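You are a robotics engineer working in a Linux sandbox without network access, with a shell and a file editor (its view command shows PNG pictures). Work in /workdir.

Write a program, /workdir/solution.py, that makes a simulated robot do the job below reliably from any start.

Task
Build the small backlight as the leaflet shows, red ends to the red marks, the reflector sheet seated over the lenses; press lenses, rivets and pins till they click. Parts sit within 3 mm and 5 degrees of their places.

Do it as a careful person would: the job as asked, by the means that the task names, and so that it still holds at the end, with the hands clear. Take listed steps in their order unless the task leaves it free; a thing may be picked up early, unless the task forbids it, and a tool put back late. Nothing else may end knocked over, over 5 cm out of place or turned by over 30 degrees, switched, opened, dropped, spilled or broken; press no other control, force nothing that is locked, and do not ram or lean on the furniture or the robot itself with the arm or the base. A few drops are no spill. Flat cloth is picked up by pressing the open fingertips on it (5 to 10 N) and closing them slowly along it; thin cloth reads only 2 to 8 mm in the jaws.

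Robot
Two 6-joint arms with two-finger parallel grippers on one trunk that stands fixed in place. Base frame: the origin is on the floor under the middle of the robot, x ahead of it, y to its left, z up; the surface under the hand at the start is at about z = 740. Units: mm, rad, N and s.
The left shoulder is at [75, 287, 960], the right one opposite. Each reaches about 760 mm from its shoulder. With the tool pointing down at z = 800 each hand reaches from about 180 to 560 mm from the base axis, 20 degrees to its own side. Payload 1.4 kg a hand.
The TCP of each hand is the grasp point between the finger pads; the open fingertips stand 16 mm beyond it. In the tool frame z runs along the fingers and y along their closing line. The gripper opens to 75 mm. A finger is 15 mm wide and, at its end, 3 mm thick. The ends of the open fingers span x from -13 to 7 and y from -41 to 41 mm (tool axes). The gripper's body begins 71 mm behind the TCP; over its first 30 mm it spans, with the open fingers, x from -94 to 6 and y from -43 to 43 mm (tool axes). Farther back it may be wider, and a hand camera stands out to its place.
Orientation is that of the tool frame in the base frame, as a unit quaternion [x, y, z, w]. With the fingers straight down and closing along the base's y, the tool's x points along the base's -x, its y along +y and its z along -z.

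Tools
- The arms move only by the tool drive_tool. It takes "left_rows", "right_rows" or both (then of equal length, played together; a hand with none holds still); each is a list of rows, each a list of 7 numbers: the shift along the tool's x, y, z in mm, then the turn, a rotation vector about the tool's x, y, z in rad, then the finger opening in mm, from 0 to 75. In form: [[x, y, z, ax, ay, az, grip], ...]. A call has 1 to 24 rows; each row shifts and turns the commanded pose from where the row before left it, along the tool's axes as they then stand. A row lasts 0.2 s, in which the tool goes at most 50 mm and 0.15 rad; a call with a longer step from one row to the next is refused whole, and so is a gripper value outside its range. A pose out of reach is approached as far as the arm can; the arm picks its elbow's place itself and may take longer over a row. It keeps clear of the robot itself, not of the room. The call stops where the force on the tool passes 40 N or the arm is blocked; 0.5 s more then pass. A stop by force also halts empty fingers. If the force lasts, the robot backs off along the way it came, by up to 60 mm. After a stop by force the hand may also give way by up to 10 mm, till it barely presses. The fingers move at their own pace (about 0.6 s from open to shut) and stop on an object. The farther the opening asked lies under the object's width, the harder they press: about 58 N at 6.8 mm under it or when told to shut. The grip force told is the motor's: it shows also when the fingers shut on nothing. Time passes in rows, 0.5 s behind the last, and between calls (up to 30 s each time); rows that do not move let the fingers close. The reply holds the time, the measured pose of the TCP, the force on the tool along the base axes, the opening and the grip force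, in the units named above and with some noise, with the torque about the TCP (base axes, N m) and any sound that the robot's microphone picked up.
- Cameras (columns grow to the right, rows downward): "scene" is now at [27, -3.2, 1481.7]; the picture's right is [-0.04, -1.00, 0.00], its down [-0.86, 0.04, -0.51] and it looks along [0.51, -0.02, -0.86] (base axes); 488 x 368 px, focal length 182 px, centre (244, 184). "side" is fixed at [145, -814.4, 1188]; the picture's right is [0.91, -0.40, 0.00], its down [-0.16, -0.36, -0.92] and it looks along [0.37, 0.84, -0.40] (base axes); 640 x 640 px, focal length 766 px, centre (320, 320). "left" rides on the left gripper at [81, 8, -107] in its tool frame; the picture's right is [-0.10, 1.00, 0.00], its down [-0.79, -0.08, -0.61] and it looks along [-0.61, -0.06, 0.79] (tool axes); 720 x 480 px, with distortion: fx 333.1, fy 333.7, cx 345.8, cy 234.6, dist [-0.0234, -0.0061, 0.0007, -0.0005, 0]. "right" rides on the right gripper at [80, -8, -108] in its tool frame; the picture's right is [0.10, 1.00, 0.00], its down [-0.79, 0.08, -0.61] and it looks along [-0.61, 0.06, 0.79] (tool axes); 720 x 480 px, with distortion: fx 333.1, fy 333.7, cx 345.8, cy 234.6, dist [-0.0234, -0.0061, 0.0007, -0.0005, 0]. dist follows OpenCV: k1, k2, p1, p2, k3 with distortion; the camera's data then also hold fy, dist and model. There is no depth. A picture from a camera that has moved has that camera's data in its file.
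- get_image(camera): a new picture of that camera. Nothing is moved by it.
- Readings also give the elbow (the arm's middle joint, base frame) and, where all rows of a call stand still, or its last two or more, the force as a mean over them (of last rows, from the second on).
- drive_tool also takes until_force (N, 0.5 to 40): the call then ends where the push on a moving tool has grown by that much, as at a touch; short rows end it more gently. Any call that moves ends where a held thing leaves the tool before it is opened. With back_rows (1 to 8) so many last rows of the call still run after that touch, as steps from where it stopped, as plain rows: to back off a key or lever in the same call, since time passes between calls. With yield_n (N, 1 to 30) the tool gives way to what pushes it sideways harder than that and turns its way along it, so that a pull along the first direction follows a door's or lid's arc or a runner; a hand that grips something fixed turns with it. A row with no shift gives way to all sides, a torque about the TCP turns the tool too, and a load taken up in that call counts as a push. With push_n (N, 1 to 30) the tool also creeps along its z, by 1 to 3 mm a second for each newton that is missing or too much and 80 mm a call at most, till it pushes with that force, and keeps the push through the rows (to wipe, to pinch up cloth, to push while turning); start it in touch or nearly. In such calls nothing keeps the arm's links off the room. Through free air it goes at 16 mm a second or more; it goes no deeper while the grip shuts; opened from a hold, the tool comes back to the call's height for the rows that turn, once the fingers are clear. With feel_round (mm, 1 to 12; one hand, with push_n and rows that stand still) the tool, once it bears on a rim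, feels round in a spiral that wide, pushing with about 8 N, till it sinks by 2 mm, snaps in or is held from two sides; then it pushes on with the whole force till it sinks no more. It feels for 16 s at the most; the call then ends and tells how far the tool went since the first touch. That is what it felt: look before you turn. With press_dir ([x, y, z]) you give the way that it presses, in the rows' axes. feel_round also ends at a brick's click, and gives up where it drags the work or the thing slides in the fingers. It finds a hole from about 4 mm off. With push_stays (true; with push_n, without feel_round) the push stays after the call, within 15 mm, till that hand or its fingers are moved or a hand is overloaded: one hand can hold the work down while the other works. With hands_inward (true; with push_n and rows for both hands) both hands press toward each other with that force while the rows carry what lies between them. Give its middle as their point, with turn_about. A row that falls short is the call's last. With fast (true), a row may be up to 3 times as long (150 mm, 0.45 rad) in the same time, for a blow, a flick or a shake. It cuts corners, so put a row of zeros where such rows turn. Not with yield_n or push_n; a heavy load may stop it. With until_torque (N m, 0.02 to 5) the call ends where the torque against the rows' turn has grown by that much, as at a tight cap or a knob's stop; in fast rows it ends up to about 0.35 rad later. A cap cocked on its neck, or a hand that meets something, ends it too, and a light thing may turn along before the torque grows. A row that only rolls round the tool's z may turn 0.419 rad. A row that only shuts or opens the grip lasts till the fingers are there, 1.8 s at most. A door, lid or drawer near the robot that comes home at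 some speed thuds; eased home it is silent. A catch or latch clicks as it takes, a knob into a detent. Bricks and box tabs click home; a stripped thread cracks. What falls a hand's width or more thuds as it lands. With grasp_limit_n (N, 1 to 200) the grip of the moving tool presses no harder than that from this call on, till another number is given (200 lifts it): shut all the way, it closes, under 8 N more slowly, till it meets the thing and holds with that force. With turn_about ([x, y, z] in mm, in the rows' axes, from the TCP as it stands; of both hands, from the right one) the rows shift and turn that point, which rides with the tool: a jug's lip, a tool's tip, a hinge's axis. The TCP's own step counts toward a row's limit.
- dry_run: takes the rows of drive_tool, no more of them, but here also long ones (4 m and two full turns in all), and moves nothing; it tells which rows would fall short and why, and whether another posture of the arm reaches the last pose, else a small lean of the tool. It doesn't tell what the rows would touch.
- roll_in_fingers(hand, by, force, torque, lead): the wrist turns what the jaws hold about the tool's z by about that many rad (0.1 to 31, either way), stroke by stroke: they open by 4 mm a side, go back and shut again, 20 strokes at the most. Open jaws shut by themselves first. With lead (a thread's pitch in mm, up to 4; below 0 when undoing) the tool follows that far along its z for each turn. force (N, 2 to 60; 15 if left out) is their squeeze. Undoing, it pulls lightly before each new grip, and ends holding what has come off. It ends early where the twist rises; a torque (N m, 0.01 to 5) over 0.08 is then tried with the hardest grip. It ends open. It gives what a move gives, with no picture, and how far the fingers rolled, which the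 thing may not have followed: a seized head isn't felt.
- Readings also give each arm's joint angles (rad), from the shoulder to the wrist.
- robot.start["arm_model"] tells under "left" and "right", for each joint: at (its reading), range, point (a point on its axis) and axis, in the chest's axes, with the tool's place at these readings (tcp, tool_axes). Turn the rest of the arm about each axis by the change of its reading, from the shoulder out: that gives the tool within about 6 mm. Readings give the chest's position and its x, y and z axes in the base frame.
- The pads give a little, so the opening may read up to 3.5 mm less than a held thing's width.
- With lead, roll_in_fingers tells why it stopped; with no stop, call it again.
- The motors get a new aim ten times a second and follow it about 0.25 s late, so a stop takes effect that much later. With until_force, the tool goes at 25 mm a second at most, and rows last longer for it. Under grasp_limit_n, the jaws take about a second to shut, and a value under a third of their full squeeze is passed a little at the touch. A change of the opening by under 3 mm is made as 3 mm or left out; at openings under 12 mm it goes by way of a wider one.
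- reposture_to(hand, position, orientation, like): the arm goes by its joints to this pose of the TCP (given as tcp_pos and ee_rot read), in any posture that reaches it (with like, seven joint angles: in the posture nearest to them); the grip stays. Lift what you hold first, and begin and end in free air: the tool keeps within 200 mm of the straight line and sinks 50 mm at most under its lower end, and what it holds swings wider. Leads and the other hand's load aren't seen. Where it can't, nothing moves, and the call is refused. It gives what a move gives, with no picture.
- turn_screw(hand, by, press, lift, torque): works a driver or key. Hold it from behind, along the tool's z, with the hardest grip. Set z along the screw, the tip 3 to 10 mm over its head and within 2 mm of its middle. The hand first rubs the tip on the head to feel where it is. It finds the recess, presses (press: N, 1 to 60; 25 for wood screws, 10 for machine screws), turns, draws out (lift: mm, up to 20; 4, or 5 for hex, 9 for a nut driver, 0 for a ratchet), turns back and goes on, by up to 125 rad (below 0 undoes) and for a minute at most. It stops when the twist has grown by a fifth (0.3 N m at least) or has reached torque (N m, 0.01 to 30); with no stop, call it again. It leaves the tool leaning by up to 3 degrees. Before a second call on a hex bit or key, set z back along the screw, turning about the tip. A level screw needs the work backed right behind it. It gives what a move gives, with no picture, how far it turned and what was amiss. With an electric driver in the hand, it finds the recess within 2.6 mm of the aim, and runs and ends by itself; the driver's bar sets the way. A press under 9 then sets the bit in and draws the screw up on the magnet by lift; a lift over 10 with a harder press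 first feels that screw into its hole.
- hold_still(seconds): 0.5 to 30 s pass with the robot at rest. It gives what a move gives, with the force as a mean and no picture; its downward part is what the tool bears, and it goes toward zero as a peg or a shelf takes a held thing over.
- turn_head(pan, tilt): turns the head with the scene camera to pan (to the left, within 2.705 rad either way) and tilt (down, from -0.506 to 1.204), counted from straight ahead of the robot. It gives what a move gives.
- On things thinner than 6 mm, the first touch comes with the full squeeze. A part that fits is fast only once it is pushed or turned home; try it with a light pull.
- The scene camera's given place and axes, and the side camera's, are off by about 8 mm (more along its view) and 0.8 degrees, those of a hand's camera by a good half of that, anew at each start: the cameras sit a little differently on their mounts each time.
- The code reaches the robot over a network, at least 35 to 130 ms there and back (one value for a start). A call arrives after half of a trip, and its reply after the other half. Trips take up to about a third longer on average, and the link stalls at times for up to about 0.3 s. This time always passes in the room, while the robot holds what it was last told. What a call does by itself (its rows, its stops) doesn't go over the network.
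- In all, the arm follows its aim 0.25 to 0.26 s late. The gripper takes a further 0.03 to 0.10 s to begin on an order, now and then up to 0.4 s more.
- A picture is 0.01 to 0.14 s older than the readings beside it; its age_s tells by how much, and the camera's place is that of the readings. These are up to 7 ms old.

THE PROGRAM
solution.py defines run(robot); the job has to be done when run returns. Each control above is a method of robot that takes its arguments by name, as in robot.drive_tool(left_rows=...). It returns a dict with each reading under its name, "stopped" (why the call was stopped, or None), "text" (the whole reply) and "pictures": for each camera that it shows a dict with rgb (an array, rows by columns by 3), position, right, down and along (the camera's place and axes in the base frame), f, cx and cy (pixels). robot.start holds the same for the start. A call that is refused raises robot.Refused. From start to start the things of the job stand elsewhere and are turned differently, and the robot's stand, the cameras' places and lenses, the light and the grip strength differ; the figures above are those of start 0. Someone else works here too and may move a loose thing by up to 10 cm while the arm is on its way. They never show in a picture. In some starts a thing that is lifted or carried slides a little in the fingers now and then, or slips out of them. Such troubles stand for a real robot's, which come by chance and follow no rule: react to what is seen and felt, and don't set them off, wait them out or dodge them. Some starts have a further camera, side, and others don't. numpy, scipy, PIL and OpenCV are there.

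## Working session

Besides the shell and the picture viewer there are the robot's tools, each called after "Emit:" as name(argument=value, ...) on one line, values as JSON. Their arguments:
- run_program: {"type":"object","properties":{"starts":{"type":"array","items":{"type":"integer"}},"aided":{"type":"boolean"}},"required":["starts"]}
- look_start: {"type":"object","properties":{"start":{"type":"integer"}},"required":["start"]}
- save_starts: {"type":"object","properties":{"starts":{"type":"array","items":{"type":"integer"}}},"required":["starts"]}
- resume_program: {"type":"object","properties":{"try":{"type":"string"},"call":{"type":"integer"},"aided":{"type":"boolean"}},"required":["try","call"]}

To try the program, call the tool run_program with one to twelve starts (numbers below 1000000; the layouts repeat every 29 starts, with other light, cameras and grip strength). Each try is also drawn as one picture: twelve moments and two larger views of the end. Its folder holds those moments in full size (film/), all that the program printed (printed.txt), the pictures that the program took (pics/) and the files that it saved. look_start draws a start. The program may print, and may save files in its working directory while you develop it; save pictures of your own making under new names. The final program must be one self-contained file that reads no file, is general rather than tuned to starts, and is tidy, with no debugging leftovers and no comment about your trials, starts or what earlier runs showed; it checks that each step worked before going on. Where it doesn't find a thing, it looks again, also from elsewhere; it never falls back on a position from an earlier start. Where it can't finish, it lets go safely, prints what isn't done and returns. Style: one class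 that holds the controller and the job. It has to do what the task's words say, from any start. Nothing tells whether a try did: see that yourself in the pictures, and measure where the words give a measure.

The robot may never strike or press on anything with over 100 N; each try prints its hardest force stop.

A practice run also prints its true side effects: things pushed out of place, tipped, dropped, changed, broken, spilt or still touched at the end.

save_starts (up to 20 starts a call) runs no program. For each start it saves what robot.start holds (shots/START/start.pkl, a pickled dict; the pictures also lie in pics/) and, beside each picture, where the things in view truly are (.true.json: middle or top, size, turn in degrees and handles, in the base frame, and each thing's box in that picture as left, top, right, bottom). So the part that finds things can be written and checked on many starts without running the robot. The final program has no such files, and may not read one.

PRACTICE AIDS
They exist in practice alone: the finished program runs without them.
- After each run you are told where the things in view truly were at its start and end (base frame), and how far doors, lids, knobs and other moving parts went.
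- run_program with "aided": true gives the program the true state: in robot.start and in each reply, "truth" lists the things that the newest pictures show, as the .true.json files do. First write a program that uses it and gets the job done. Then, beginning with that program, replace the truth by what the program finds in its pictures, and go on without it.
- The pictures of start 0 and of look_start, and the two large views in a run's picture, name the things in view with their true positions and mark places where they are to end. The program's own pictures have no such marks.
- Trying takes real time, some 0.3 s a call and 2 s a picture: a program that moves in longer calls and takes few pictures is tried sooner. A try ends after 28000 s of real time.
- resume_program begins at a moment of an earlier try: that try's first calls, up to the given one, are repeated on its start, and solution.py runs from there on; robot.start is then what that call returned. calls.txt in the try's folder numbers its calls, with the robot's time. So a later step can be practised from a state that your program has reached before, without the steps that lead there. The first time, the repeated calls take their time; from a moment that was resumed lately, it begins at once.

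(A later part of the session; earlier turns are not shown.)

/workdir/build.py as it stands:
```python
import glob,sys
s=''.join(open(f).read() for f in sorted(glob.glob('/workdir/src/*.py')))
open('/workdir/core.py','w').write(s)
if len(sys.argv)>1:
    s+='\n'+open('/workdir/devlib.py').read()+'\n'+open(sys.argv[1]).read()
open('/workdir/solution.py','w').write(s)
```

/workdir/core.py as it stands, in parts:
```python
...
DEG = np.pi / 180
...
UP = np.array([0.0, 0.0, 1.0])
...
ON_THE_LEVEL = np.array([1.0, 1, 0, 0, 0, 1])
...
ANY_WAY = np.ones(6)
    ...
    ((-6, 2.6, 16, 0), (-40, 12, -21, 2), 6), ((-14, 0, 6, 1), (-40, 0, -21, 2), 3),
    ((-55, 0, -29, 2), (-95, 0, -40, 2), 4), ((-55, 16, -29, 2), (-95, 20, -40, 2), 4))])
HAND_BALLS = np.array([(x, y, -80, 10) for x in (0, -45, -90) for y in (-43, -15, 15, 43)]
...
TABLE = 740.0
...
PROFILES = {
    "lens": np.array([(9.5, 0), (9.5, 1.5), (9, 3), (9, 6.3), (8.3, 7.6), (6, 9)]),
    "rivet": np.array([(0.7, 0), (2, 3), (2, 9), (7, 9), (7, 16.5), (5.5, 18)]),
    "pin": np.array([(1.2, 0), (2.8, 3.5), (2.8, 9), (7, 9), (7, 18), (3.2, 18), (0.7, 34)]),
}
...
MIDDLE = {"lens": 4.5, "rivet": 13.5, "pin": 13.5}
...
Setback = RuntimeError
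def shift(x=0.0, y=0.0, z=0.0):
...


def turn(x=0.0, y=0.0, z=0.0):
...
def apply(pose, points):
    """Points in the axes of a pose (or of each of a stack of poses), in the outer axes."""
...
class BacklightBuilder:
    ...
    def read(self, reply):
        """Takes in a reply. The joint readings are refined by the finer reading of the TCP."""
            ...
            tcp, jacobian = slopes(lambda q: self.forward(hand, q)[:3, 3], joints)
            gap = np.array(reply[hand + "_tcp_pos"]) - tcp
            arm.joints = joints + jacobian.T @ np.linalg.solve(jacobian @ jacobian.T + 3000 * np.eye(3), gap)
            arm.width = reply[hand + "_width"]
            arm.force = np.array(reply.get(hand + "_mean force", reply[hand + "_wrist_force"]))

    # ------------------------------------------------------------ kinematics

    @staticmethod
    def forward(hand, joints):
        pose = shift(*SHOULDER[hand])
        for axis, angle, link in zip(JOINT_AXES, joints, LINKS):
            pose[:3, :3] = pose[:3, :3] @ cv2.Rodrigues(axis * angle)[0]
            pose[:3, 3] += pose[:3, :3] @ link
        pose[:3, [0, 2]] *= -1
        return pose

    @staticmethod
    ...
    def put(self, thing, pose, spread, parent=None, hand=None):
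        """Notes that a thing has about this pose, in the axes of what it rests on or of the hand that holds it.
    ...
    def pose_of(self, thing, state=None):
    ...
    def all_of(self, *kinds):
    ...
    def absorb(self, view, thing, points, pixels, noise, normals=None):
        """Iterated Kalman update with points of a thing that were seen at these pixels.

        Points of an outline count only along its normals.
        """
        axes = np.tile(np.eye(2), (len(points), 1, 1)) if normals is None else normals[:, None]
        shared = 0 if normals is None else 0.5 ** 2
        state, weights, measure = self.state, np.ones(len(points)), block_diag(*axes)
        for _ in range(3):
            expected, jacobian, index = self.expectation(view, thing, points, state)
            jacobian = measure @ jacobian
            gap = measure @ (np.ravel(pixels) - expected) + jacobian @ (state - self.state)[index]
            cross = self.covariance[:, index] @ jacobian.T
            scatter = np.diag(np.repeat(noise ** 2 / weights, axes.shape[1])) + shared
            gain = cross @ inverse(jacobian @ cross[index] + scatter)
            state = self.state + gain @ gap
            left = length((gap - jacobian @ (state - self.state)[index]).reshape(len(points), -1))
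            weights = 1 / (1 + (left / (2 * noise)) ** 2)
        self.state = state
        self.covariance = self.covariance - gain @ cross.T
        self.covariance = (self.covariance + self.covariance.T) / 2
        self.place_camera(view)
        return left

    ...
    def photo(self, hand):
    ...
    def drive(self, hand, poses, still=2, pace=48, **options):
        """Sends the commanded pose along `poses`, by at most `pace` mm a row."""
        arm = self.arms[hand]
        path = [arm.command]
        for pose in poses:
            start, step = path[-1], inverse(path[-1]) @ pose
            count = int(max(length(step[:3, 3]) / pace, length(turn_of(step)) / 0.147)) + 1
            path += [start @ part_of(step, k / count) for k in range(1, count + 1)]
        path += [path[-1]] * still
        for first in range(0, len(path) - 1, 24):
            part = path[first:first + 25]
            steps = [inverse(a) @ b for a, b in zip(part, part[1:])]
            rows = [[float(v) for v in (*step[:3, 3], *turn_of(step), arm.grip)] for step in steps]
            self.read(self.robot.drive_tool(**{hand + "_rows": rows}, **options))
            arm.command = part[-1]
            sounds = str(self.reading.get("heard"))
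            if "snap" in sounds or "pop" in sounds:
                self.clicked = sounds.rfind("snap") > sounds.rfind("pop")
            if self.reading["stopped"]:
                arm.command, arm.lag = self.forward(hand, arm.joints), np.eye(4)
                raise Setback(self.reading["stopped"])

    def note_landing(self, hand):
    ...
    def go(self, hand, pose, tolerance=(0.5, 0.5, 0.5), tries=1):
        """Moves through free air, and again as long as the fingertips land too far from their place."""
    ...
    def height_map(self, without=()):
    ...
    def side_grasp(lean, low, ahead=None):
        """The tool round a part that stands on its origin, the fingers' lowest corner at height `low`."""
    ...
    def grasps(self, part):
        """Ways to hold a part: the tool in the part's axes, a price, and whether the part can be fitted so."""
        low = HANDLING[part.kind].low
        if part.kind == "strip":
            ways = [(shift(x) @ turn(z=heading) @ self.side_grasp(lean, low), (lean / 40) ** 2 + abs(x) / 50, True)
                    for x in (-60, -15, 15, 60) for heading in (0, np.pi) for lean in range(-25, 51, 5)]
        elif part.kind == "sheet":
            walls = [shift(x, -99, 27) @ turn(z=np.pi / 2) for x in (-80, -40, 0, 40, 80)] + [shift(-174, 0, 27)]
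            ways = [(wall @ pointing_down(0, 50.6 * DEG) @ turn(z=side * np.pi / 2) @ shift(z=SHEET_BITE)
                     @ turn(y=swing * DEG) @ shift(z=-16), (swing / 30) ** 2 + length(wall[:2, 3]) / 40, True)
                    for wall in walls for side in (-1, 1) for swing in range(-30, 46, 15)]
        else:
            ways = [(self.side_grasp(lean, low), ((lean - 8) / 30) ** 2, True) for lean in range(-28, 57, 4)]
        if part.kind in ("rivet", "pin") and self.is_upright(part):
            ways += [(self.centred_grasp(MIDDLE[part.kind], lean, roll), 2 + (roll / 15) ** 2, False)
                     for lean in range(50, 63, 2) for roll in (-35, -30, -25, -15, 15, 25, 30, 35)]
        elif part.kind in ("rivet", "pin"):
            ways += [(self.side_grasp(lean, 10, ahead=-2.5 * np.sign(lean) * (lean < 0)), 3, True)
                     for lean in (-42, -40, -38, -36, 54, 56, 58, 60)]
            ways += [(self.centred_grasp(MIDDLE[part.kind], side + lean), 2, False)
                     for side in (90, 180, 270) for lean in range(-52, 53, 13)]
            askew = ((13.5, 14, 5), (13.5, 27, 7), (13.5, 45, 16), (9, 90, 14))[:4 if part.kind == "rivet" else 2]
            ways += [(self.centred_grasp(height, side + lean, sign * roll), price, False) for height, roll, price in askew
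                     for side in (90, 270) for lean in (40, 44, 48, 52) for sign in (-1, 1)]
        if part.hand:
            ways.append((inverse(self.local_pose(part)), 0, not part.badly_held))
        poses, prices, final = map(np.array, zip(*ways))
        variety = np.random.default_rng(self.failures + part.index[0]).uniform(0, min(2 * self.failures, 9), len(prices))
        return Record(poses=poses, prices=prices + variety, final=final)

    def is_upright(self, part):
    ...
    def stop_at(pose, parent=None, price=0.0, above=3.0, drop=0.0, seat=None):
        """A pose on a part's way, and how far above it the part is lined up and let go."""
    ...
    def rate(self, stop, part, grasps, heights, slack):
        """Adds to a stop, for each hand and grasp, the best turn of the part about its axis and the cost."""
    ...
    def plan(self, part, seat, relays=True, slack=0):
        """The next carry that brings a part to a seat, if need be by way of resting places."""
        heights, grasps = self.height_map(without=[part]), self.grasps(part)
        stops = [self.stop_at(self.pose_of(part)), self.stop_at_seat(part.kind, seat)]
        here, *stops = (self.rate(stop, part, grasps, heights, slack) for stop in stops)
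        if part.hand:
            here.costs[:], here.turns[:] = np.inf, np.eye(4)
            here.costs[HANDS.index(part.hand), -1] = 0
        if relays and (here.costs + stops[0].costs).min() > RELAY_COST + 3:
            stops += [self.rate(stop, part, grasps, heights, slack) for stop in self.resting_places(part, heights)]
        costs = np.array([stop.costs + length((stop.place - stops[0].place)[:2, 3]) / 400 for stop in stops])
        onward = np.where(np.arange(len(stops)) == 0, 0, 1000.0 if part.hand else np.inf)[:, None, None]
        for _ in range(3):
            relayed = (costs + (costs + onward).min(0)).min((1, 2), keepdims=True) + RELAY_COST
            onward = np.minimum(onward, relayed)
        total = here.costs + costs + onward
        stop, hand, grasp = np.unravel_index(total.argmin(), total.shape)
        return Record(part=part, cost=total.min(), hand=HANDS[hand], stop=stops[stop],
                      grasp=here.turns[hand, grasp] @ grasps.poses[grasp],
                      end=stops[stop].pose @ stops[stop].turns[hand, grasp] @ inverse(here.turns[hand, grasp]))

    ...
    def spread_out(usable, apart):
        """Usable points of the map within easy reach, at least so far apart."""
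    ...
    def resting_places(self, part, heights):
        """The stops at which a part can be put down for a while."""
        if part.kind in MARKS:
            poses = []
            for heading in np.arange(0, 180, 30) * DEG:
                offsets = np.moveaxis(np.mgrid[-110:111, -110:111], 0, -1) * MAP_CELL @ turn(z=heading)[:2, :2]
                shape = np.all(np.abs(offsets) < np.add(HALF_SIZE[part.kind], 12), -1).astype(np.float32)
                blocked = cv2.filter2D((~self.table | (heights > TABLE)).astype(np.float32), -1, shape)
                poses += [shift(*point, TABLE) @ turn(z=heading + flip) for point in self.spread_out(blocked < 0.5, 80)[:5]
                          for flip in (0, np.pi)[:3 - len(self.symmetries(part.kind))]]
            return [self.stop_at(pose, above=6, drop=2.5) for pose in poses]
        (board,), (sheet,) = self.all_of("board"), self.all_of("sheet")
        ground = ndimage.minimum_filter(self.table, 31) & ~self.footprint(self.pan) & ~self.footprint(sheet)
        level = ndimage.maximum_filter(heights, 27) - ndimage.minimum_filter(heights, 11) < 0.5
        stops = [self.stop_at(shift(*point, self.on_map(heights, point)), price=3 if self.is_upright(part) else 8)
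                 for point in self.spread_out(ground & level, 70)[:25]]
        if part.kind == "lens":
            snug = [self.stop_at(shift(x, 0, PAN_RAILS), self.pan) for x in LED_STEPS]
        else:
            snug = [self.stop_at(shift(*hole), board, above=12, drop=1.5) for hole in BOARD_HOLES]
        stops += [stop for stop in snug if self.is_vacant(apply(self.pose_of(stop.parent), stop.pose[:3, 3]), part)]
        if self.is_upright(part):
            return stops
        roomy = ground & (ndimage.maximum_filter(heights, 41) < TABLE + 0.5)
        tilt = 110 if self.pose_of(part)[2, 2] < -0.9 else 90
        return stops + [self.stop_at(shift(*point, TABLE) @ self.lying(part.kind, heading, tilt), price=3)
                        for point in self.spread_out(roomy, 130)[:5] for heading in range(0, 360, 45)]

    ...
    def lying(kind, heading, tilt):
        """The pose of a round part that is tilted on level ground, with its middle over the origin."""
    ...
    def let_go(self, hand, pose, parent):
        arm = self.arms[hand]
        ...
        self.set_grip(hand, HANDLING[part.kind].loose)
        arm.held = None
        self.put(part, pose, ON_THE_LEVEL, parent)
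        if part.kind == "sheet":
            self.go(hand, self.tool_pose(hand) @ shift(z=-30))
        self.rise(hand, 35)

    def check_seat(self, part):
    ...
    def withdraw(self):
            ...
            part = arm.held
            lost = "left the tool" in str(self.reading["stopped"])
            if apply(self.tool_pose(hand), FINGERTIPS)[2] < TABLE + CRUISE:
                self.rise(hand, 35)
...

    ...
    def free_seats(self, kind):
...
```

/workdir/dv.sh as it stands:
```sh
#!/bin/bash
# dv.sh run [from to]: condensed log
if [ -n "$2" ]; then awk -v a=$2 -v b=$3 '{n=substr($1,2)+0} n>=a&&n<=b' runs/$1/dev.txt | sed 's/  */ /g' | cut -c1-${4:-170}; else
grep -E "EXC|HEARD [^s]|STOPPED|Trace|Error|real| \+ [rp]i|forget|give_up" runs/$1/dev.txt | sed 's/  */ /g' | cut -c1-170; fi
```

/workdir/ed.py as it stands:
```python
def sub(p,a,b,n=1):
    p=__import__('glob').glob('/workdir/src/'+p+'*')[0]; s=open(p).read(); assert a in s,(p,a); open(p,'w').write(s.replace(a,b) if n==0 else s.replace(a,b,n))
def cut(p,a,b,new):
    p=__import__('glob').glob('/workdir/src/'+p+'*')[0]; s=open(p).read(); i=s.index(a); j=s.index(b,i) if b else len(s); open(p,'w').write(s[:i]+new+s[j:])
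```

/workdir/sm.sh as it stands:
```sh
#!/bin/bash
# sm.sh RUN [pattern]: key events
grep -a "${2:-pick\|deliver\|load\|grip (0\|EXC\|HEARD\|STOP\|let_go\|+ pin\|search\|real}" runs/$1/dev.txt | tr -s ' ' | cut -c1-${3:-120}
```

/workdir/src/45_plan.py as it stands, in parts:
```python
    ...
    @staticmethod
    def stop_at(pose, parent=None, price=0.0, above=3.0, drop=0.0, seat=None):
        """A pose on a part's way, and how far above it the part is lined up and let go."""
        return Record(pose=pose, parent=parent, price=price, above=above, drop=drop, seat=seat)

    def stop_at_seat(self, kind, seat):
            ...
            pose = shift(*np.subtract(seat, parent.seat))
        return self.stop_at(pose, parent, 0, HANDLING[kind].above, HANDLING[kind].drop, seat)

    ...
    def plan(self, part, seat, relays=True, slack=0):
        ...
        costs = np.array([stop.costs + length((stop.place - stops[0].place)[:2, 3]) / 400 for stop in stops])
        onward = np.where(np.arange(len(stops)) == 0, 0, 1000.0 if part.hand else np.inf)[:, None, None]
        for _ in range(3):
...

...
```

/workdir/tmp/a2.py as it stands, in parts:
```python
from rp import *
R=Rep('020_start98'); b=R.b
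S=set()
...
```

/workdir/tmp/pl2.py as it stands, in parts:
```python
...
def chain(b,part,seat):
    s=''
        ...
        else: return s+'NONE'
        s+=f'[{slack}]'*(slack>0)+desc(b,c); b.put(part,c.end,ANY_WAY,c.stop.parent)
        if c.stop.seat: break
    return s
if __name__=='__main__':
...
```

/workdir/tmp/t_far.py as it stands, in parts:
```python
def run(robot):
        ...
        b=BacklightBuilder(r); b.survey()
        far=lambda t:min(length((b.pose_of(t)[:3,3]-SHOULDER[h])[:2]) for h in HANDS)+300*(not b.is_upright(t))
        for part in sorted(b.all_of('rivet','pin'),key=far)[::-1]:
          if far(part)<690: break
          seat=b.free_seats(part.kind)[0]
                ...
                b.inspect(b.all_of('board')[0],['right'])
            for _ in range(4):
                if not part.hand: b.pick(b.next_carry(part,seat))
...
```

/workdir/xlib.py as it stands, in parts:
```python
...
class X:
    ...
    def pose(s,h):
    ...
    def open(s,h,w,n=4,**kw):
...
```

```bash
cd /workdir && cp -r src src_020 && python3 - <<'E'
from ed import *
sub('45','''        if part.hand:
            ways.append(''','''        if self.is_inverted(part):
            underside = shift(z=PROFILES[part.kind][-1, 1]) @ turn(y=np.pi)
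            ways += [(underside @ self.side_grasp(lean, 1.3, -2.0 * np.sign(lean)), 2, False) for lean in range(-30, 57, 4)]
        if part.hand:
            ways.append(''')
sub('45','''    @staticmethod
    def symmetries''','''    def is_inverted(self, part):
        return self.pose_of(part)[2, 2] < -0.9

    @staticmethod
    def symmetries''')
sub('45','''        tilt = 110 if self.pose_of(part)[2, 2] < -0.9 else 90
        return stops + [self.stop_at(shift(*point, TABLE) @ self.lying(part.kind, heading, tilt), price=3)
                        for point in self.spread_out(roomy, 130)[:5] for heading in range(0, 360, 45)]''',
'''        return stops + [self.stop_at(shift(*point, TABLE) @ self.lying(part.kind, heading, tilt), price=(tilt - 80) / 3)
                        for point in self.spread_out(roomy, 130)[:5] for heading in range(0, 360, 45)
                        for tilt in ((98, 106) if self.is_inverted(part) else (90,))]''')
sub('60','''        arm.held = None
        self.put(part, pose, ON_THE_LEVEL, parent)
''','''        arm.held = None
        self.put(part, pose, ON_THE_LEVEL, parent)
        if not self.is_upright(part):
            on_its_side = self.lying(part.kind, np.arctan2(pose[1, 2], pose[0, 2]) / DEG, 90)
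            self.put(part, shift(*apply(pose, MIDDLE[part.kind] * UP)[:2], TABLE) @ on_its_side, 2 * ON_THE_LEVEL)
''')
sub('40','''                raise Setback(self.reading["stopped"])
''','''                if self.has_lost() and not arm.held and len(poses) < 2:
                    return self.drive(hand, poses, still, pace)
                raise Setback(self.reading["stopped"])

    def has_lost(self):
        return "left the tool" in str(self.reading["stopped"])
''')
sub('60','''            lost = "left the tool" in str(self.reading["stopped"])
''','''            lost = self.has_lost()
''')
E
cat > tmp/a1.py <<'E'
from pl2 import *
R=Rep('020_start98'); b=R.b
v=R.photo(R.pics[-1],True); b.failures=0
for p,seat in zip([p for p in b.all_of('rivet') if not p.seat],b.free_seats('rivet')):
    t=time.time(); print(chain(b,p,seat),time.time()-t)
for r in (660,680,700):
    b.put(p,shift(60+r*.967,-300+r*.255,TABLE)@b.lying('rivet',0,180),ANY_WAY); print(r,chain(b,p,seat),flush=True)
E
python3 tmp/a1.py
```

```text
NONE 6.8021814823150635
NONE 6.561240911483765
660 NONE
680 NONE
700 NONE
```

```bash
cd /workdir && cat > tmp/a4.py <<'E'
from pl2 import *
R=Rep('020_start98'); b=R.b
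v=R.photo(R.pics[-1],True); b.failures=0
p=[p for p in b.all_of('rivet') if not p.seat][1]
heights, grasps = b.height_map(without=[p]), b.grasps(p)
for slack in (0,.5):
    here=b.rate(b.stop_at(b.pose_of(p)),p,grasps,heights,slack)
    print(here.costs[:,-22:])
    st=[b.rate(s,p,grasps,heights,slack) for s in b.resting_places(p,heights)]
    print(len(st))
    for tilt in (98,106):
        C=np.array([s.costs for s in st if abs(s.pose[2,2]-np.cos(tilt*DEG))<.01]).min((0,1)); print(tilt,C[-22:]); print(C[:-22])
    print(np.array([s.costs for s in st if s.pose[2,2]>.9]).min((0,1))[:-22])
E
python3 tmp/a4.py
```

```text
[[ inf  inf  inf  inf  inf  inf  inf  inf  inf  inf  inf  inf  inf  inf  inf  inf  inf  inf  inf  inf  inf  inf]
 [ inf  inf  inf  inf  inf  inf  inf  inf  inf  inf  inf  inf  inf  inf  inf  inf  inf  inf 2.76 2.05  inf  inf]]
109
98 [5.29  inf  inf  inf  inf  inf  inf  inf  inf  inf  inf  inf  inf  inf  inf  inf  inf  inf  inf  inf 6.91 4.42]
[  inf   inf   inf   inf   inf   inf   inf   inf   inf   inf   inf   inf   inf   inf   inf   inf   inf   inf   inf   inf   inf   inf   inf   inf   inf   inf   inf   inf   inf   inf   inf   inf   inf
  4.06  4.03  4.02  4.03  4.03  4.09  4.03  4.08   inf   inf   inf   inf   inf   inf  5.99   inf  7.18  4.05  4.02  4.02  4.02  4.04  4.12   inf  5.54  5.56  5.55  5.57  5.57  5.59  5.65  5.6   5.63
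  5.69  6.33  6.32   inf   inf   inf   inf  6.56  6.54  6.57  6.55  6.58  6.56  6.6   6.61  6.69  6.64  7.12  7.05   inf   inf   inf   inf 11.03 11.03 11.03 11.03 11.04 11.05 11.06 11.06 11.14 11.13
 11.32 11.26 14.54 13.71   inf   inf 10.02 10.02 10.02 10.03 10.02 10.03 10.02 10.02 10.02 10.02 10.02 10.03 10.02 10.03 10.02 10.02]
106 [5.44 5.5   inf  inf  inf  inf  inf  inf  inf  inf  inf  inf  inf  inf  inf  inf  inf  inf 8.45 5.79 5.42 5.38]
[  inf   inf   inf   inf   inf   inf   inf   inf   inf   inf   inf   inf   inf   inf   inf   inf   inf   inf   inf   inf   inf   inf   inf   inf   inf   inf   inf   inf   inf   inf   inf   inf   inf
  6.52  5.38  5.36  5.35  5.35  5.38  5.35  5.37  5.47   inf   inf   inf   inf   inf  5.41   inf  5.43  5.36  5.36  5.36  5.36  5.41   inf   inf  6.87  6.88  6.87  6.89  6.87  6.89  6.89  6.9    inf
   inf   inf   inf   inf   inf   inf   inf  7.89  7.87  7.89  7.87  7.89  7.87  7.9   7.88   inf   inf   inf   inf   inf   inf   inf   inf 12.36 12.36 12.36 12.36 12.35 12.36 12.36 12.36   inf   inf
   inf   inf   inf   inf   inf   inf 11.36 11.37 11.36 11.39 11.36 11.37 11.36 11.37 11.36 11.37 11.36 11.39 11.36 11.37 11.36 11.37]
[1.32 1.17 1.05 0.89 0.76 0.63 0.48 0.29 0.13 0.07 0.05 0.06 0.1  0.16 0.24 0.34 0.46 0.6  0.76 0.93 1.13 1.71 8.47 7.08 4.58 3.08 1.66 2.12 4.09 7.22 1.04 1.11  inf  inf  inf  inf  inf  inf  inf
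  inf  inf  inf  inf  inf  inf  inf  inf  inf  inf  inf  inf  inf  inf  inf  inf  inf 6.48  inf  inf  inf  inf  inf  inf  inf  inf  inf  inf  inf  inf  inf  inf  inf  inf  inf  inf  inf  inf  inf
  inf  inf  inf  inf  inf  inf  inf  inf  inf  inf  inf  inf  inf  inf  inf  inf  inf  inf  inf  inf  inf  inf  inf  inf  inf  inf  inf  inf  inf  inf  inf  inf  inf  inf  inf  inf  inf  inf  inf
  inf  inf  inf  inf]
[[ inf  inf  inf  inf  inf  inf  inf  inf  inf  inf  inf  inf  inf  inf  inf  inf  inf  inf  inf  inf  inf  inf]
 [ inf  inf  inf  inf  inf  inf  inf  inf  inf  inf  inf  inf  inf  inf  inf  inf  inf  inf 2.76 2.05  inf  inf]]
109
98 [5.29  inf  inf  inf  inf  inf  inf  inf  inf  inf  inf  inf  inf  inf  inf  inf  inf  inf  inf  inf 6.91 4.42]
[  inf   inf   inf   inf   inf   inf   inf   inf   inf   inf   inf   inf   inf   inf   inf   inf   inf   inf   inf   inf   inf   inf   inf   inf   inf   inf   inf   inf   inf   inf   inf   inf   inf
  4.06  4.03  4.02  4.03  4.03  4.09  4.03  4.08   inf   inf   inf   inf   inf   inf  5.99   inf  7.18  4.05  4.02  4.02  4.02  4.04  4.12   inf  5.54  5.56  5.55  5.57  5.57  5.59  5.62  5.6   5.63
  5.69  5.81  5.79  8.77  7.8    inf   inf  6.56  6.54  6.57  6.55  6.58  6.56  6.6   6.61  6.69  6.64  7.12  7.05   inf   inf   inf   inf 11.03 11.03 11.03 11.03 11.04 11.04 11.05 11.06 11.14 11.13
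 11.32 11.26 14.54 13.71   inf   inf 10.02 10.02 10.02 10.03 10.02 10.03 10.02 10.02 10.02 10.02 10.02 10.03 10.02 10.03 10.02 10.02]
106 [5.44 5.5  6.71  inf  inf  inf  inf  inf  inf  inf  inf  inf  inf  inf  inf  inf  inf  inf 8.45 5.79 5.42 5.38]
[  inf   inf   inf   inf   inf   inf   inf   inf   inf   inf   inf   inf   inf   inf   inf   inf   inf   inf   inf   inf   inf   inf   inf   inf   inf   inf   inf   inf   inf   inf   inf   inf   inf
  6.52  5.38  5.36  5.35  5.35  5.38  5.35  5.37  5.47   inf   inf   inf   inf   inf  5.41   inf  5.43  5.36  5.36  5.36  5.36  5.41   inf   inf  6.87  6.88  6.87  6.89  6.87  6.89  6.89  6.9    inf
   inf   inf   inf   inf   inf   inf   inf  7.89  7.87  7.89  7.87  7.89  7.87  7.89  7.88   inf 11.8    inf   inf   inf   inf   inf   inf 12.36 12.36 12.36 12.36 12.35 12.36 12.36 12.36 13.3  12.93
   inf   inf   inf   inf   inf   inf 11.36 11.37 11.36 11.37 11.36 11.37 11.36 11.37 11.36 11.37 11.36 11.37 11.36 11.37 11.36 11.37]
[1.32 1.17 1.05 0.89 0.76 0.63 0.48 0.29 0.13 0.07 0.05 0.06 0.1  0.16 0.24 0.34 0.46 0.6  0.76 0.93 1.13 1.71 8.47 7.08 4.58 3.08 1.66 2.12 4.09 7.22 1.04 1.11  inf  inf  inf  inf  inf  inf  inf
  inf  inf  inf  inf  inf  inf  inf  inf  inf  inf  inf  inf  inf  inf  inf  inf  inf 6.48  inf  inf  inf  inf  inf  inf  inf  inf  inf  inf  inf  inf  inf  inf  inf  inf  inf  inf  inf  inf  inf
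  inf  inf  inf  inf  inf  inf  inf  inf  inf  inf  inf  inf  inf  inf  inf  inf  inf  inf  inf  inf  inf  inf  inf  inf  inf  inf  inf  inf  inf  inf  inf  inf  inf  inf  inf  inf  inf  inf  inf
  inf  inf  inf  inf]
```

```bash
cd /workdir && python3 - <<'E'
from ed import *
sub('45','self.side_grasp(lean, 1.3, -2.0 * np.sign(lean)), 2, False) for lean in range(-30, 57, 4)]','self.side_grasp(lean, 2, -1.5 * np.sign(lean)), 2, False) for lean in range(-33, 55, 3)]')
sub('45','''    def stop_at(pose, parent=None, price=0.0, above=3.0, drop=0.0, seat=None):
        """A pose on a part's way, and how far above it the part is lined up and let go."""
        return Record(pose=pose, parent=parent, price=price, above=above, drop=drop, seat=seat)''',
'''    def stop_at(pose, parent=None, price=0.0, above=3.0, drop=0.0, seat=None, onward=np.inf):
        """A pose on a part's way, how far above it the part is lined up and let go, and the most that the rest costs."""
        return Record(pose=pose, parent=parent, price=price, above=above, drop=drop, seat=seat, onward=onward)''')
sub('45','HANDLING[kind].drop, seat)','HANDLING[kind].drop, seat, 0)')
sub('45','''        onward = np.where(np.arange(len(stops)) == 0, 0, 1000.0 if part.hand else np.inf)[:, None, None]''',
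'''        onward = np.minimum([[[stop.onward]] for stop in stops], 1000 if part.hand else np.inf)''')
cut('45','''        return stops + [self.stop_at(shift(*point, TABLE) @ self.lying(part.kind, heading, tilt)''',None,
'''        tilts = ((92, 20), (98, 22), (106, 30)) if self.is_inverted(part) else ((90, np.inf),)
        return stops + [self.stop_at(shift(*point, TABLE) @ self.lying(part.kind, heading, tilt), price=3, onward=onward)
                        for point in self.spread_out(roomy, 130)[:5] for heading in range(0, 360, 45) for tilt, onward in tilts]

''')
E
python3 tmp/a1.py; tail -5 src/45_plan.py
```

```text
r29/L51/r0/p129>[ 390. -242.]t98 r28/L21/r0/p77>[369.  73.]t90 r16/L52/r0/p38>[ 25. -75.]t0 r1/L32/r0/p32 5.912733316421509
r37/L45/r-0/p135>[ 390. -242.]t106 r30/L29/r0/p77>[369.  73.]t90 r18/L52/r0/p38>[ 25. -75.]t0 l2/L40/r0/p40 5.927081108093262
660 r30/L51/r-0/p129>[ 390. -242.]t98 r30/L21/r0/p77>[369.  73.]t90 r18/L52/r0/p38>[ 25. -75.]t0 l2/L40/r0/p40
680 r32/L54/r-0/p126>[ 390. -242.]t98 r30/L21/r0/p77>[369.  73.]t90 r18/L52/r0/p38>[ 25. -75.]t0 l2/L40/r0/p40
700 NONE
        roomy = ground & (ndimage.maximum_filter(heights, 41) < TABLE + 0.5)
        tilts = ((92, 20), (98, 22), (106, 30)) if self.is_inverted(part) else ((90, np.inf),)
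        return stops + [self.stop_at(shift(*point, TABLE) @ self.lying(part.kind, heading, tilt), price=3, onward=onward)
                        for point in self.spread_out(roomy, 130)[:5] for heading in range(0, 360, 45) for tilt, onward in tilts]
```

```bash
cd /workdir && sed -i 's/+300\*(not/+400*(not/; s/for _ in range(4):/for _ in range(6):/; s/if far(part)<690: break/if far(part)<750: break/' tmp/t_far.py && python3 build.py tmp/t_far.py
```

```text
(no output)
```

Emit:
run_program(starts=[127,102], aided=true)

```text
start 127: the program ran to its end; ended at 488 s after 263 calls; force stops 0; side effects: none; picture: runs/021_start127/film.png
truly, at the start (base frame, mm): small backlight pan middle [462.0, 231.0, 759.0], turned 6.0 degrees; short backlight strip middle [459.0, -9.0, 765.0], turned -4.0 degrees; short backlight strip middle [456.0, -59.0, 765.0], turned -4.0 degrees; small reflector sheet middle [544.0, 622.0, 753.0], turned 19.0 degrees; clip-on lens middle [307.0, -106.0, 765.0], turned -94.0 degrees; clip-on lens middle [349.0, -109.0, 765.0], turned -94.0 degrees; clip-on lens middle [391.0, -112.0, 765.0], turned -94.0 degrees; clip-on lens middle [433.0, -114.0, 765.0], turned -94.0 degrees; clip-on lens middle [304.0, -156.0, 765.0], turned -94.0 degrees; clip-on lens middle [346.0, -159.0, 765.0], turned -94.0 degrees; clip-on lens middle [388.0, -162.0, 765.0], turned -94.0 degrees; clip-on lens middle [430.0, -164.0, 765.0], turned -94.0 degrees; push rivet middle [610.0, -257.0, 749.0], turned -108.0 degrees; push rivet middle [751.0, -142.0, 749.0], turned 175.0 degrees; push rivet middle [405.0, -247.0, 749.0], turned -150.0 degrees; push rivet middle [666.0, -53.0, 749.0], turned -86.0 degrees
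truly, at the end (base frame, mm): small backlight pan middle [462.0, 231.0, 759.0], turned 6.0 degrees; short backlight strip middle [459.0, -9.0, 765.0], turned -4.0 degrees; short backlight strip middle [456.0, -59.0, 765.0], turned -4.0 degrees; small reflector sheet middle [544.0, 622.0, 753.0], turned 19.0 degrees; clip-on lens middle [307.0, -106.0, 765.0], turned -94.0 degrees; clip-on lens middle [349.0, -109.0, 765.0], turned -94.0 degrees; clip-on lens middle [391.0, -112.0, 765.0], turned -94.0 degrees; clip-on lens middle [304.0, -156.0, 765.0], turned -94.0 degrees; clip-on lens middle [346.0, -159.0, 765.0], turned -94.0 degrees; clip-on lens middle [388.0, -162.0, 765.0], turned -94.0 degrees; clip-on lens middle [430.0, -164.0, 765.0], turned -94.0 degrees; push rivet middle [388.0, 282.0, 753.0], turned 115.0 degrees; push rivet middle [751.0, -142.0, 749.0], turned 175.0 degrees; push rivet middle [417.0, -248.0, 747.0], turned -93.0 degrees; push rivet middle [401.0, 164.0, 753.0], turned 161.0 degrees; support pin middle [554.0, -239.0, 757.0], turned 24.0 degrees

start 102: the program ran to its end; ended at 263 s after 145 calls; force stops 0; side effects: none; picture: runs/021_start102/film.png
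truly, at the start (base frame, mm): small backlight pan middle [484.0, 127.0, 759.0], turned -90.0 degrees; short backlight strip middle [453.0, -112.0, 765.0], turned -4.0 degrees; short backlight strip middle [449.0, -162.0, 765.0], turned -4.0 degrees; small reflector sheet middle [466.0, 533.0, 753.0], turned 32.0 degrees; clip-on lens middle [301.0, -209.0, 765.0], turned -94.0 degrees; clip-on lens middle [343.0, -211.0, 765.0], turned -94.0 degrees; clip-on lens middle [385.0, -214.0, 765.0], turned -94.0 degrees; clip-on lens middle [427.0, -217.0, 765.0], turned -94.0 degrees; clip-on lens middle [297.0, -258.0, 765.0], turned -94.0 degrees; clip-on lens middle [339.0, -261.0, 765.0], turned -94.0 degrees; clip-on lens middle [381.0, -264.0, 765.0], turned -94.0 degrees; clip-on lens middle [423.0, -267.0, 765.0], turned -94.0 degrees; push rivet middle [551.0, -382.0, 749.0], turned 91.0 degrees; push rivet middle [714.0, -242.0, 749.0], turned -145.0 degrees; push rivet middle [481.0, -397.0, 749.0], turned -136.0 degrees; push rivet middle [762.0, -329.0, 749.0], turned 77.0 degrees
truly, at the end (base frame, mm): small backlight pan middle [483.0, 127.0, 759.0], turned -90.0 degrees; short backlight strip middle [453.0, -109.0, 765.0], turned -2.0 degrees; short backlight strip middle [449.0, -162.0, 765.0], turned -4.0 degrees; small reflector sheet middle [466.0, 533.0, 753.0], turned 32.0 degrees; clip-on lens middle [301.0, -209.0, 765.0], turned -94.0 degrees; clip-on lens middle [343.0, -211.0, 765.0], turned -94.0 degrees; clip-on lens middle [385.0, -214.0, 765.0], turned -94.0 degrees; clip-on lens middle [427.0, -217.0, 765.0], turned -94.0 degrees; clip-on lens middle [297.0, -258.0, 765.0], turned -94.0 degrees; clip-on lens middle [339.0,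 -261.0, 765.0], turned -94.0 degrees; clip-on lens middle [381.0, -264.0, 765.0], turned -94.0 degrees; clip-on lens middle [423.0, -267.0, 765.0], turned -94.0 degrees; push rivet middle [551.0, -382.0, 749.0], turned 91.0 degrees; push rivet middle [714.0, -242.0, 749.0], turned -145.0 degrees; push rivet middle [481.0, -397.0, 749.0], turned -136.0 degrees; push rivet middle [762.0, -329.0, 749.0], turned 77.0 degrees
the pin is not where it was
```

```bash
cd /workdir; ./sm.sh 021_start127 | cut -c1-170 | tail -50; echo; ./sm.sh 021_start102 | cut -c1-170| tail -30
```

```text
[122 255s] grip (0, 50) 12.5 [668.8 -52.3 746.6]
[124 257s] load w 12.5 [-0.57 0.06 -0.07 0.12 -1.24 -0.14] rivet#29:44/0.48/d0.5
[124 257s] deliver right rivet#29[667.6 -54.3 796.9]y-163t179 cost27.6 lean130 -> [ 292. -227. 749.]
[126 264s] load w 12.5 [-0.75 0.05 0.36 0.05 -1.4 -0.07] rivet#29:48/0.34/d0.4
[129 268s] let_go right [ 292.4 -227. 749.2] None
[131 271s] pick right rivet#29[ 292.5 -227. 747. ]y180t90 cost28.8 lean90 -> [371. 73. 747.]
[139 282s] grip (0, 50) 12.5 [ 281.4 -223.2 742.7]
[141 284s] load w 12.5 [ 0.06 -0.01 0.52 -0. 1.18 0.01] rivet#29:37/0.58/d0.8
[141 284s] deliver right rivet#29[ 295.3 -223.9 783.6]y178t89 cost20.1 lean89 -> [ 455. -226. 747.]
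[143 289s] load w 12.5 [-0.16 0.04 1. 0.02 2.18 -0.2 ] rivet#29:48/0.45/d0.8
[146 293s] let_go right [ 455. -225.5 747. ] None
[148 296s] pick right rivet#29[ 455. -225.5 747. ]y-90t90 cost19.0 lean64 -> [415. -7. 765.]
[159 314s] grip (0, 50) 12.5 [ 455.3 -237.1 743.9]
[161 316s] load w 12.5 [ 1.41 -0.08 1.24 -0.08 -0.79 0.15] rivet#29:53/0.14/d2.0
[161 316s] deliver right rivet#29[ 454.8 -224.4 783.4]y-103t89 cost15.5 lean63 -> [417. -7. 765.]
[163 323s] load w 12.5 [ 1.01 0. 1.65 -0.09 -1.28 0.19] rivet#29:48/0.54/d0.7
[166 328s] let_go right [417. -7. 765.] None
[168 331s] pick left rivet#29[417. -7. 765.]y0t0 cost0.2 lean16 -> (-70.0, -59.0, 3.5)
[175 347s] grip (0, 50) 12.5 [416.9 -8.4 777.6]
[176 349s] deliver left rivet#29[415.5 -7.3 803.2]y-0t0 cost0.0 lean16 -> (-70.0, -59.0, 3.5)
[178 351s] load w 12.5 [-0.17 -0.1 0.36 -0.01 -1.08 -0. ] rivet#29:40/0.48/d0.6
[180 353s] load w 12.5 [-0.58 -0.17 0.97 -0.01 -2.18 -0. ] rivet#29:41/0.38/d1.0
[184 359s] HEARD snap
[186 360s] let_go left [-70. -59. 3.5] pan#9[464.2 230.2 740. ]y6t0
[188 362s] pick right rivet#23[ 610.2 -258.4 758. ]y-177t180 cost28.6 lean126 -> [ 288. -227. 749.]
[195 379s] grip (0, 50) 12.5 [ 611.2 -258.4 746.4]
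[197 381s] load w 12.5 [-0.55 0.02 0.33 -0.01 2.04 0.02] rivet#23:49/0.77/d1.0
[197 381s] deliver right rivet#23[ 611. -258.5 796.4]y-177t178 cost24.9 lean124 -> [ 288. -227. 749.]
[199 388s] load w 12.2 [-0.82 0.06 0.75 -0.04 2.38 0.06] rivet#23:53/0.31/d0.6
[202 392s] let_go right [ 288.4 -227. 749.2] None
[204 394s] pick right rivet#23[ 288.5 -227. 747. ]y180t90 cost31.3 lean90 -> [373. 71. 747.]
[214 408s] grip (0, 50) 12.5 [ 276.9 -229.1 742.6]
[216 410s] load w 12.5 [-0.33 -0.04 0.36 -0.01 0.72 -0.02] rivet#23:36/0.60/d0.6
[216 410s] deliver right rivet#23[ 291.1 -230.5 784.3]y-117t90 cost21.7 lean90 -> [ 455. -226. 747.]
[218 415s] load w 12.5 [-0.53 0. 0.88 0.01 1.96 -0.23] rivet#23:48/0.49/d0.9
[221 419s] let_go right [ 455. -225.5 747. ] None
[223 422s] pick right rivet#23[ 455. -225.5 747. ]y-90t90 cost19.6 lean64 -> [419. -7. 765.]
[234 440s] grip (0, 50) 12.5 [ 457.1 -237.3 744.1]
[236 441s] load w 12.5 [ 1.23 -0.02 1.18 0. -0.9 -0.02] rivet#23:50/0.12/d1.8
[236 441s] deliver right rivet#23[ 456.9 -225. 782.5]y-80t89 cost16.1 lean63 -> [421. -7. 765.]
[238 448s] load w 12.5 [ 0.9 0.02 1.48 0.01 -1.33 0.01] rivet#23:47/0.61/d0.5
[241 453s] let_go right [421. -7. 765.] None
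[243 456s] pick left rivet#23[421. -7. 765.]y0t0 cost0.3 lean16 -> (-70.0, 59.0, 3.5)
[250 472s] grip (0, 50) 12.5 [421.6 -8. 776.7]
[251 474s] deliver left rivet#23[421. -5.9 802.3]y0t0 cost0.1 lean16 -> (-70.0, 59.0, 3.5)
[253 477s] load w 12.5 [-0.18 -0.09 0.52 0.02 -0.89 -0.02] rivet#23:39/0.59/d0.7
[255 479s] load w 12.5 [-0.65 -0.15 1.16 0.07 -1.67 -0.05] rivet#23:41/0.43/d0.9
[259 484s] HEARD snap
[261 485s] let_go left [-70. 59. 3.5] pan#9[464.5 230.1 740. ]y6t0
[263 488s] real 694 cpu 85

[45 90s] + pin#28[674.9 -81.5 740. ]y0t0
[59 119s] + pin#29[ 573.2 -323.7 747. ]y-90t90
[59 119s] pick right pin#25[ 630.5 -219.7 747. ]y-3t90 cost34.1 lean129 -> [285. 238. 747.]
[67 131s] grip (0, 50) 12.4 [ 646.9 -220.4 745. ]
[69 133s] load w 12.4 [-0.54 -0.03 -0.53 -0.01 -0.58 -0.04] pin#25:32/0.13/d0.6
[69 133s] deliver right pin#25[ 628.4 -219.3 783.8]y91t90 cost27.3 lean129 -> [339. -11. 747.]
[71 140s] load w 12.4 [-0.44 -0.07 -0.82 0. -1.69 0.06] pin#25:44/0.15/d0.3
[74 144s] let_go right [338.5 -10.5 747. ] None
[76 146s] pick right pin#25[338.5 -10.5 747. ]y135t90 cost21.5 lean64 -> [ 401. -107. 765.]
[86 160s] grip (0, 50) 12.4 [335.4 2. 744. ]
[88 161s] load w 12.4 [-0.09 -0.04 0.09 -0.28 -2.21 0.51] pin#25:50/0.32/d0.6
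[88 161s] deliver right pin#25[345.5 -6.5 783. ]y128t88 cost17.2 lean62 -> [ 413. -109. 765.]
[90 168s] load w 12.4 [ 0.5 0.05 -0.18 -0.16 -1.86 0.3 ] pin#25:53/0.44/d0.7
[93 173s] let_go right [ 413. -109. 765.] None
[95 176s] pick left pin#25[ 413. -109. 765.]y-20t0 cost0.6 lean24 -> (-125.0, 0.0, 3.5)
[103 192s] grip (0, 50) 12.4 [ 414.7 -111. 778.1]
[104 194s] deliver left pin#25[ 413.3 -108.8 804.1]y-20t0 cost0.0 lean24 -> (-125.0, 0.0, 3.5)
[106 197s] load w 12.4 [ 0.14 0.05 0.25 0.09 0.98 -0.03] pin#25:53/0.21/d0.4
[108 199s] load w 12.4 [0.13 0.06 0.04 0.05 0.87 0. ] pin#25:58/0.17/d0.2
[115 208s] HEARD snap
[117 209s] let_go left [-125. 0. 3.5] pan#9[484.9 126.8 740. ]y-90t0
[119 212s] pick right pin#29[ 574.4 -326.2 747. ]y-95t90 cost23.6 lean44 -> [ 349. -105. 765.]
[126 228s] grip (0, 50) 13.4 [ 573. -335.2 745.6]
[128 229s] load w 13.2 [-0.73 0.03 -0.29 3.57 1.42 -4.63] pin#29:39/0.14/d0.4
[128 229s] deliver right pin#29[ 573. -323.5 783. ]y-35t87 cost16.4 lean41 -> [ 349. -105. 765.]
[130 235s] load w 13.0 [ 0.02 -1.82 -1.22 24.93 1.63 -31.47] pin#29:41/0.31/d3.0
[133 240s] let_go right [ 349. -105. 765.] None
[135 243s] pick left pin#29[ 349. -105. 765.]y-70t0 cost0.3 lean20 -> (-69.0, 0.0, 3.5)
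[145 263s] EXC RuntimeError('the pin is not where it was')
[145 263s] real 365 cpu 43
```

```bash
cd /workdir && cat jumps.py; python3 tr.py 021_start127 rivet 100 263 | grep -v "^$" | cut -c1-200 | grep -n "40[0-9]\.0, -24\|41[0-9]\.0, -24" | awk 'NR%6==1' | head -30
```

```text
"""truth changes over a run"""
import sys; from rp import *
L=load_log(sys.argv[1]); lo,hi=map(int,sys.argv[2:4]) if len(sys.argv)>2 else (0,9999); K={}
for i,e in enumerate(L):
    for t in e[2].get('truth') or []:
        n=t['name'].split()[-1]; c=np.array(t['centre']); old=K.setdefault(n,[])
        if not any(length(c-o)<2 for o in old):
            old.append(c)
            if lo<=i<=hi and (c[2]<772 or len(sys.argv)>4): print(i,n,c.astype(int),int(t['yaw']),t.get('tilt',''),end='; ')
```

```bash
cd /workdir && python3 jumps.py 021_start127 100 263; echo; ./dv.sh 021_start127 131 160 170
```

```text
127 rivet [ 283 -227  755] -94 97; 128 rivet [ 283 -227  750] -94 97; 129 rivet [ 417 -248  748] -96 88; 130 rivet [ 285 -223  747] -90 90; 144 rivet [ 456 -235  753] -4 92; 145 rivet [ 455 -234  749] -5 92; 146 rivet [ 455 -235  747] -5 92; 179 rivet [399 164 768] 160 1; 181 rivet [399 164 766] 160 2; 182 rivet [399 165 761] 160 2; 183 rivet [401 164 757] 160 2; 184 rivet [401 164 754] 160 2; 200 rivet [ 279 -226  754] -94 101; 201 rivet [ 279 -226  750] -94 101; 203 rivet [ 281 -227  747] -90 90; 222 rivet [ 457 -234  747] 0 90; 254 rivet [387 282 768] 115 1; 256 rivet [387 282 765] 115 1; 257 rivet [387 282 762] 115 1; 258 rivet [387 282 756] 115 2; 259 rivet [388 282 754] 115 2; 
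[131 271s] mv [ 280.2 -227.3 780.1] miss [ 0.1 0.6 -2.2] F [ 1.86 0.48 -1.3 ] w 22.4
[131 271s] pick right rivet#29[ 292.5 -227. 747. ]y180t90 cost28.8 lean90 -> [371. 73. 747.]
[133 274s] look right ('rivet', True) lens#14:81/0.23/d0.7 lens#15:59/0.32/d0.0 rivet#29:72/0.55/d5.0
[134 277s] mv [ 281.2 -223.2 745.8] miss [ 0.2 -0.2 0.4] F [-0.61 -0.18 0.98] w 25.5
[135 277s] look right ('rivet', True) lens#14:66/0.34/d0.8 rivet#29:63/0.31/d0.8
[136 278s] mv [ 281.4 -223.6 742.8] miss [-0.3 0.1 0.5] F [-0.95 0.63 3.91] w 25.5
[137 280s] mv [ 281.4 -223.6 742.8] miss [-0.8 1. 0.4] F [2.09 0.81 3.85] w 25.5
[138 281s] mv [ 281.4 -223.6 742.8] miss [-0.6 0.3 0.5] F [-1.04 -0.26 3.88] w 25.5
[139 282s] grip (0, 50) 12.5 [ 281.4 -223.2 742.7]
[140 284s] mv [ 281.4 -223.2 782.7] miss [ 0.5 -0.5 -2. ] F [ 0.12 -0.05 -1.81] w 12.5
[141 284s] look right lens#14:58/0.27/d0.5 lens#15:54/0.25/d0.0 lens#16:59/0.34/d0.0
[141 284s] load w 12.5 [ 0.06 -0.01 0.52 -0. 1.18 0.01] rivet#29:37/0.58/d0.8
[141 284s] deliver right rivet#29[ 295.3 -223.9 783.6]y178t89 cost20.1 lean89 -> [ 455. -226. 747.]
[143 289s] look right board#11:5/0.11/d1.3 lens#15:61/0.30/d0.2 lens#17:66/0.22/d0.1 pin#22:84/0.30/d0.2 pin#25:63/0.42/d0.2
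[143 289s] load w 12.5 [-0.16 0.04 1. 0.02 2.18 -0.2 ] rivet#29:48/0.45/d0.8
[144 291s] mv [ 455. -238.7 749.2] miss [ 0.9 -0.5 -0.1] F [-1.35 0.07 0.73] w 12.5
[145 292s] mv [ 455. -238.7 744.7] miss [ 0.3 -0. -0.3] F [-0.4 0.1 -0.05] w 12.5
[146 293s] mv [ 455. -238.7 742.7] miss [-0.3 -0.2 0.7] F [-2.8 -0.2 1.1] w 12.5
[146 293s] let_go right [ 455. -225.5 747. ] None
[147 294s] grip (23,) 23.6 [ 454.9 -238.8 743.4]
[148 296s] mv [ 454.8 -238.8 778.4] miss [-0.7 -0.3 -1.1] F [ 0.02 0.28 -1.51] w 23.6
[148 296s] pick right rivet#29[ 455. -225.5 747. ]y-90t90 cost19.0 lean64 -> [415. -7. 765.]
[151 304s] look right ('rivet', True) board#11:4/0.10/d1.3 pin#22:68/0.29/d0.0 rivet#23:69/0.25/d0.1 pin#25:81/0.31/d0.2 rivet#29:74/0.22/d1.2
[152 306s] mv [ 455.9 -238.3 745.7] miss [ 0.8 -0. 0.7] F [-1.57 0.52 0.98] w 26.6
[153 306s] look right ('rivet', True) board#11:4/0.07/d0.9 pin#22:76/0.36/d0.0 rivet#23:70/0.22/d0.0 rivet#29:85/0.34/d0.3
[154 308s] mv [ 455.9 -238.3 743. ] miss [ 0.3 -0.5 0.9] F [-1.58 -0.13 2.61] w 26.2
[155 309s] mv [ 455.9 -238.3 743. ] miss [0.3 0.2 0.7] F [-2.82 -0.54 3.6 ] w 26.2
[156 310s] mv [ 455.9 -238.3 743. ] miss [ 0.4 -0.2 1. ] F [ 1.49 -0.77 2.27] w 26.6
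[157 312s] mv [ 455.9 -238.3 743. ] miss [0.4 0.2 0.9] F [ 1.84 -2.44 3.61] w 26.6
[158 313s] mv [ 455.9 -238.3 743. ] miss [0.2 0.2 0.9] F [-0.13 -2.39 3.66] w 26.6
[159 314s] grip (0, 50) 12.5 [ 455.3 -237.1 743.9]
[160 316s] mv [ 455.3 -237.1 783.9] miss [-0.5 0.2 -2.2] F [ 0.32 -0.16 -1.55] w 12.5
```

```bash
cd /workdir && python3 - <<'E'
from ed import *
sub('45','''    def stop_at(pose, parent=None, price=0.0, above=3.0, drop=0.0, seat=None, onward=np.inf):
        """A pose on a part's way, how far above it the part is lined up and let go, and the most that the rest costs."""
        return Record(pose=pose, parent=parent, price=price, above=above, drop=drop, seat=seat, onward=onward)''',
'''    def stop_at(pose, parent=None, price=0.0, above=3.0, drop=0.0, seat=None, tipped=0):
        """A pose on a part's way, and how far above it the part is lined up and let go.

        A part that is let go while `tipped` settles into the pose of the stop listed that many places earlier.
        """
        return Record(pose=pose, parent=parent, price=price, above=above, drop=drop, seat=seat, tipped=tipped)''')
sub('45','HANDLING[kind].drop, seat, 0)','HANDLING[kind].drop, seat)')
sub('45','''        onward = np.minimum([[[stop.onward]] for stop in stops], 1000 if part.hand else np.inf)''',
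'''        onward = np.where(np.arange(len(stops)) == 0, 0, 1000.0 if part.hand else np.inf)[:, None, None]''')
sub('45','''        for _ in range(3):
            relayed''','''        for _ in range(4):
            relayed''')
sub('45','onward = np.minimum(onward, relayed)','onward = np.minimum(onward, relayed[[k - stop.tipped for k, stop in enumerate(stops)]])')
cut('45','''        tilts = ((92''',None,
'''        return stops + [self.stop_at(shift(*point, TABLE) @ self.lying(part.kind, heading, 90 + 8 * tipped),
                                     price=3 + 3 * tipped ** 2, tipped=tipped)
                        for point in self.spread_out(roomy, 130)[:5] for heading in range(0, 360, 45)
                        for tipped in range(3 if self.is_inverted(part) else 1)]

''')
sub('00','''((-55, 16, -29, 2), (-95, 20, -40, 2), 4))])''','''((-55, 16, -29, 2), (-95, 20, -40, 2), 4),
    ((-95, 0, -50, 3), (-95, 0, -70, 3), 3), ((-95, 13, -50, 3), (-95, 16, -70, 3), 3),
    ((-95, 26, -50, 3), (-95, 32, -70, 3), 3))])''')
sub('60','''        for _ in range(6):
            if not part.hand:''','''        for _ in range(7):
            if not part.hand:''')
E
python3 - <<'E'
import re
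s=open('/workdir/tmp/pl2.py').read()
s=s.replace("b.put(part,c.end,ANY_WAY,c.stop.parent)\n","b.put(part,c.end,ANY_WAY,c.stop.parent)\n        if not b.is_upright(part): b.put(part,shift(*apply(c.end,MIDDLE[part.kind]*UP)[:2],TABLE)@b.lying(part.kind,np.arctan2(c.end[1,2],c.end[0,2])/DEG,90),ANY_WAY)\n")
open('/workdir/tmp/pl2.py','w').write(s)
E
python3 tmp/a1.py; grep " + " runs/021_start127/dev.txt | tail -8
```

```text
r34/L51/r0/p129>[ 390. -242.]t98 r17/L52/r0/p38>[ 25. -75.]t0 r1/L32/r0/p32 5.095853567123413
r40/L45/r-0/p135>[ 390. -242.]t106 r18/L52/r0/p38>[ 25. -75.]t0 l2/L40/r0/p40 5.750538349151611
660 r36/L51/r-0/p129>[ 390. -242.]t98 r18/L52/r0/p38>[ 25. -75.]t0 l2/L40/r0/p40
680 r39/L54/r-0/p126>[ 390. -242.]t98 r18/L52/r0/p38>[ 25. -75.]t0 l2/L40/r0/p40
700 NONE
[33 71s]    + pin#22[ 555.  -239.2  740. ]y0t0
[33 71s]    + rivet#23[ 610.5 -257.2  758. ]y180t180
[37 78s]    + rivet#24[ 750.  -143.3  740. ]y0t0
[45 93s]    + pin#25[ 329.5 -262.4  740. ]y0t0
[45 93s]    + rivet#26[ 405.1 -247.2  740. ]y0t0
[54 114s]    + pin#27[636.5  61.8 740. ]y0t0
[58 122s]    + pin#28[521.2  73.6 740. ]y0t0
[115 242s]    + rivet#29[666.8 -53.5 758. ]y180t180
```

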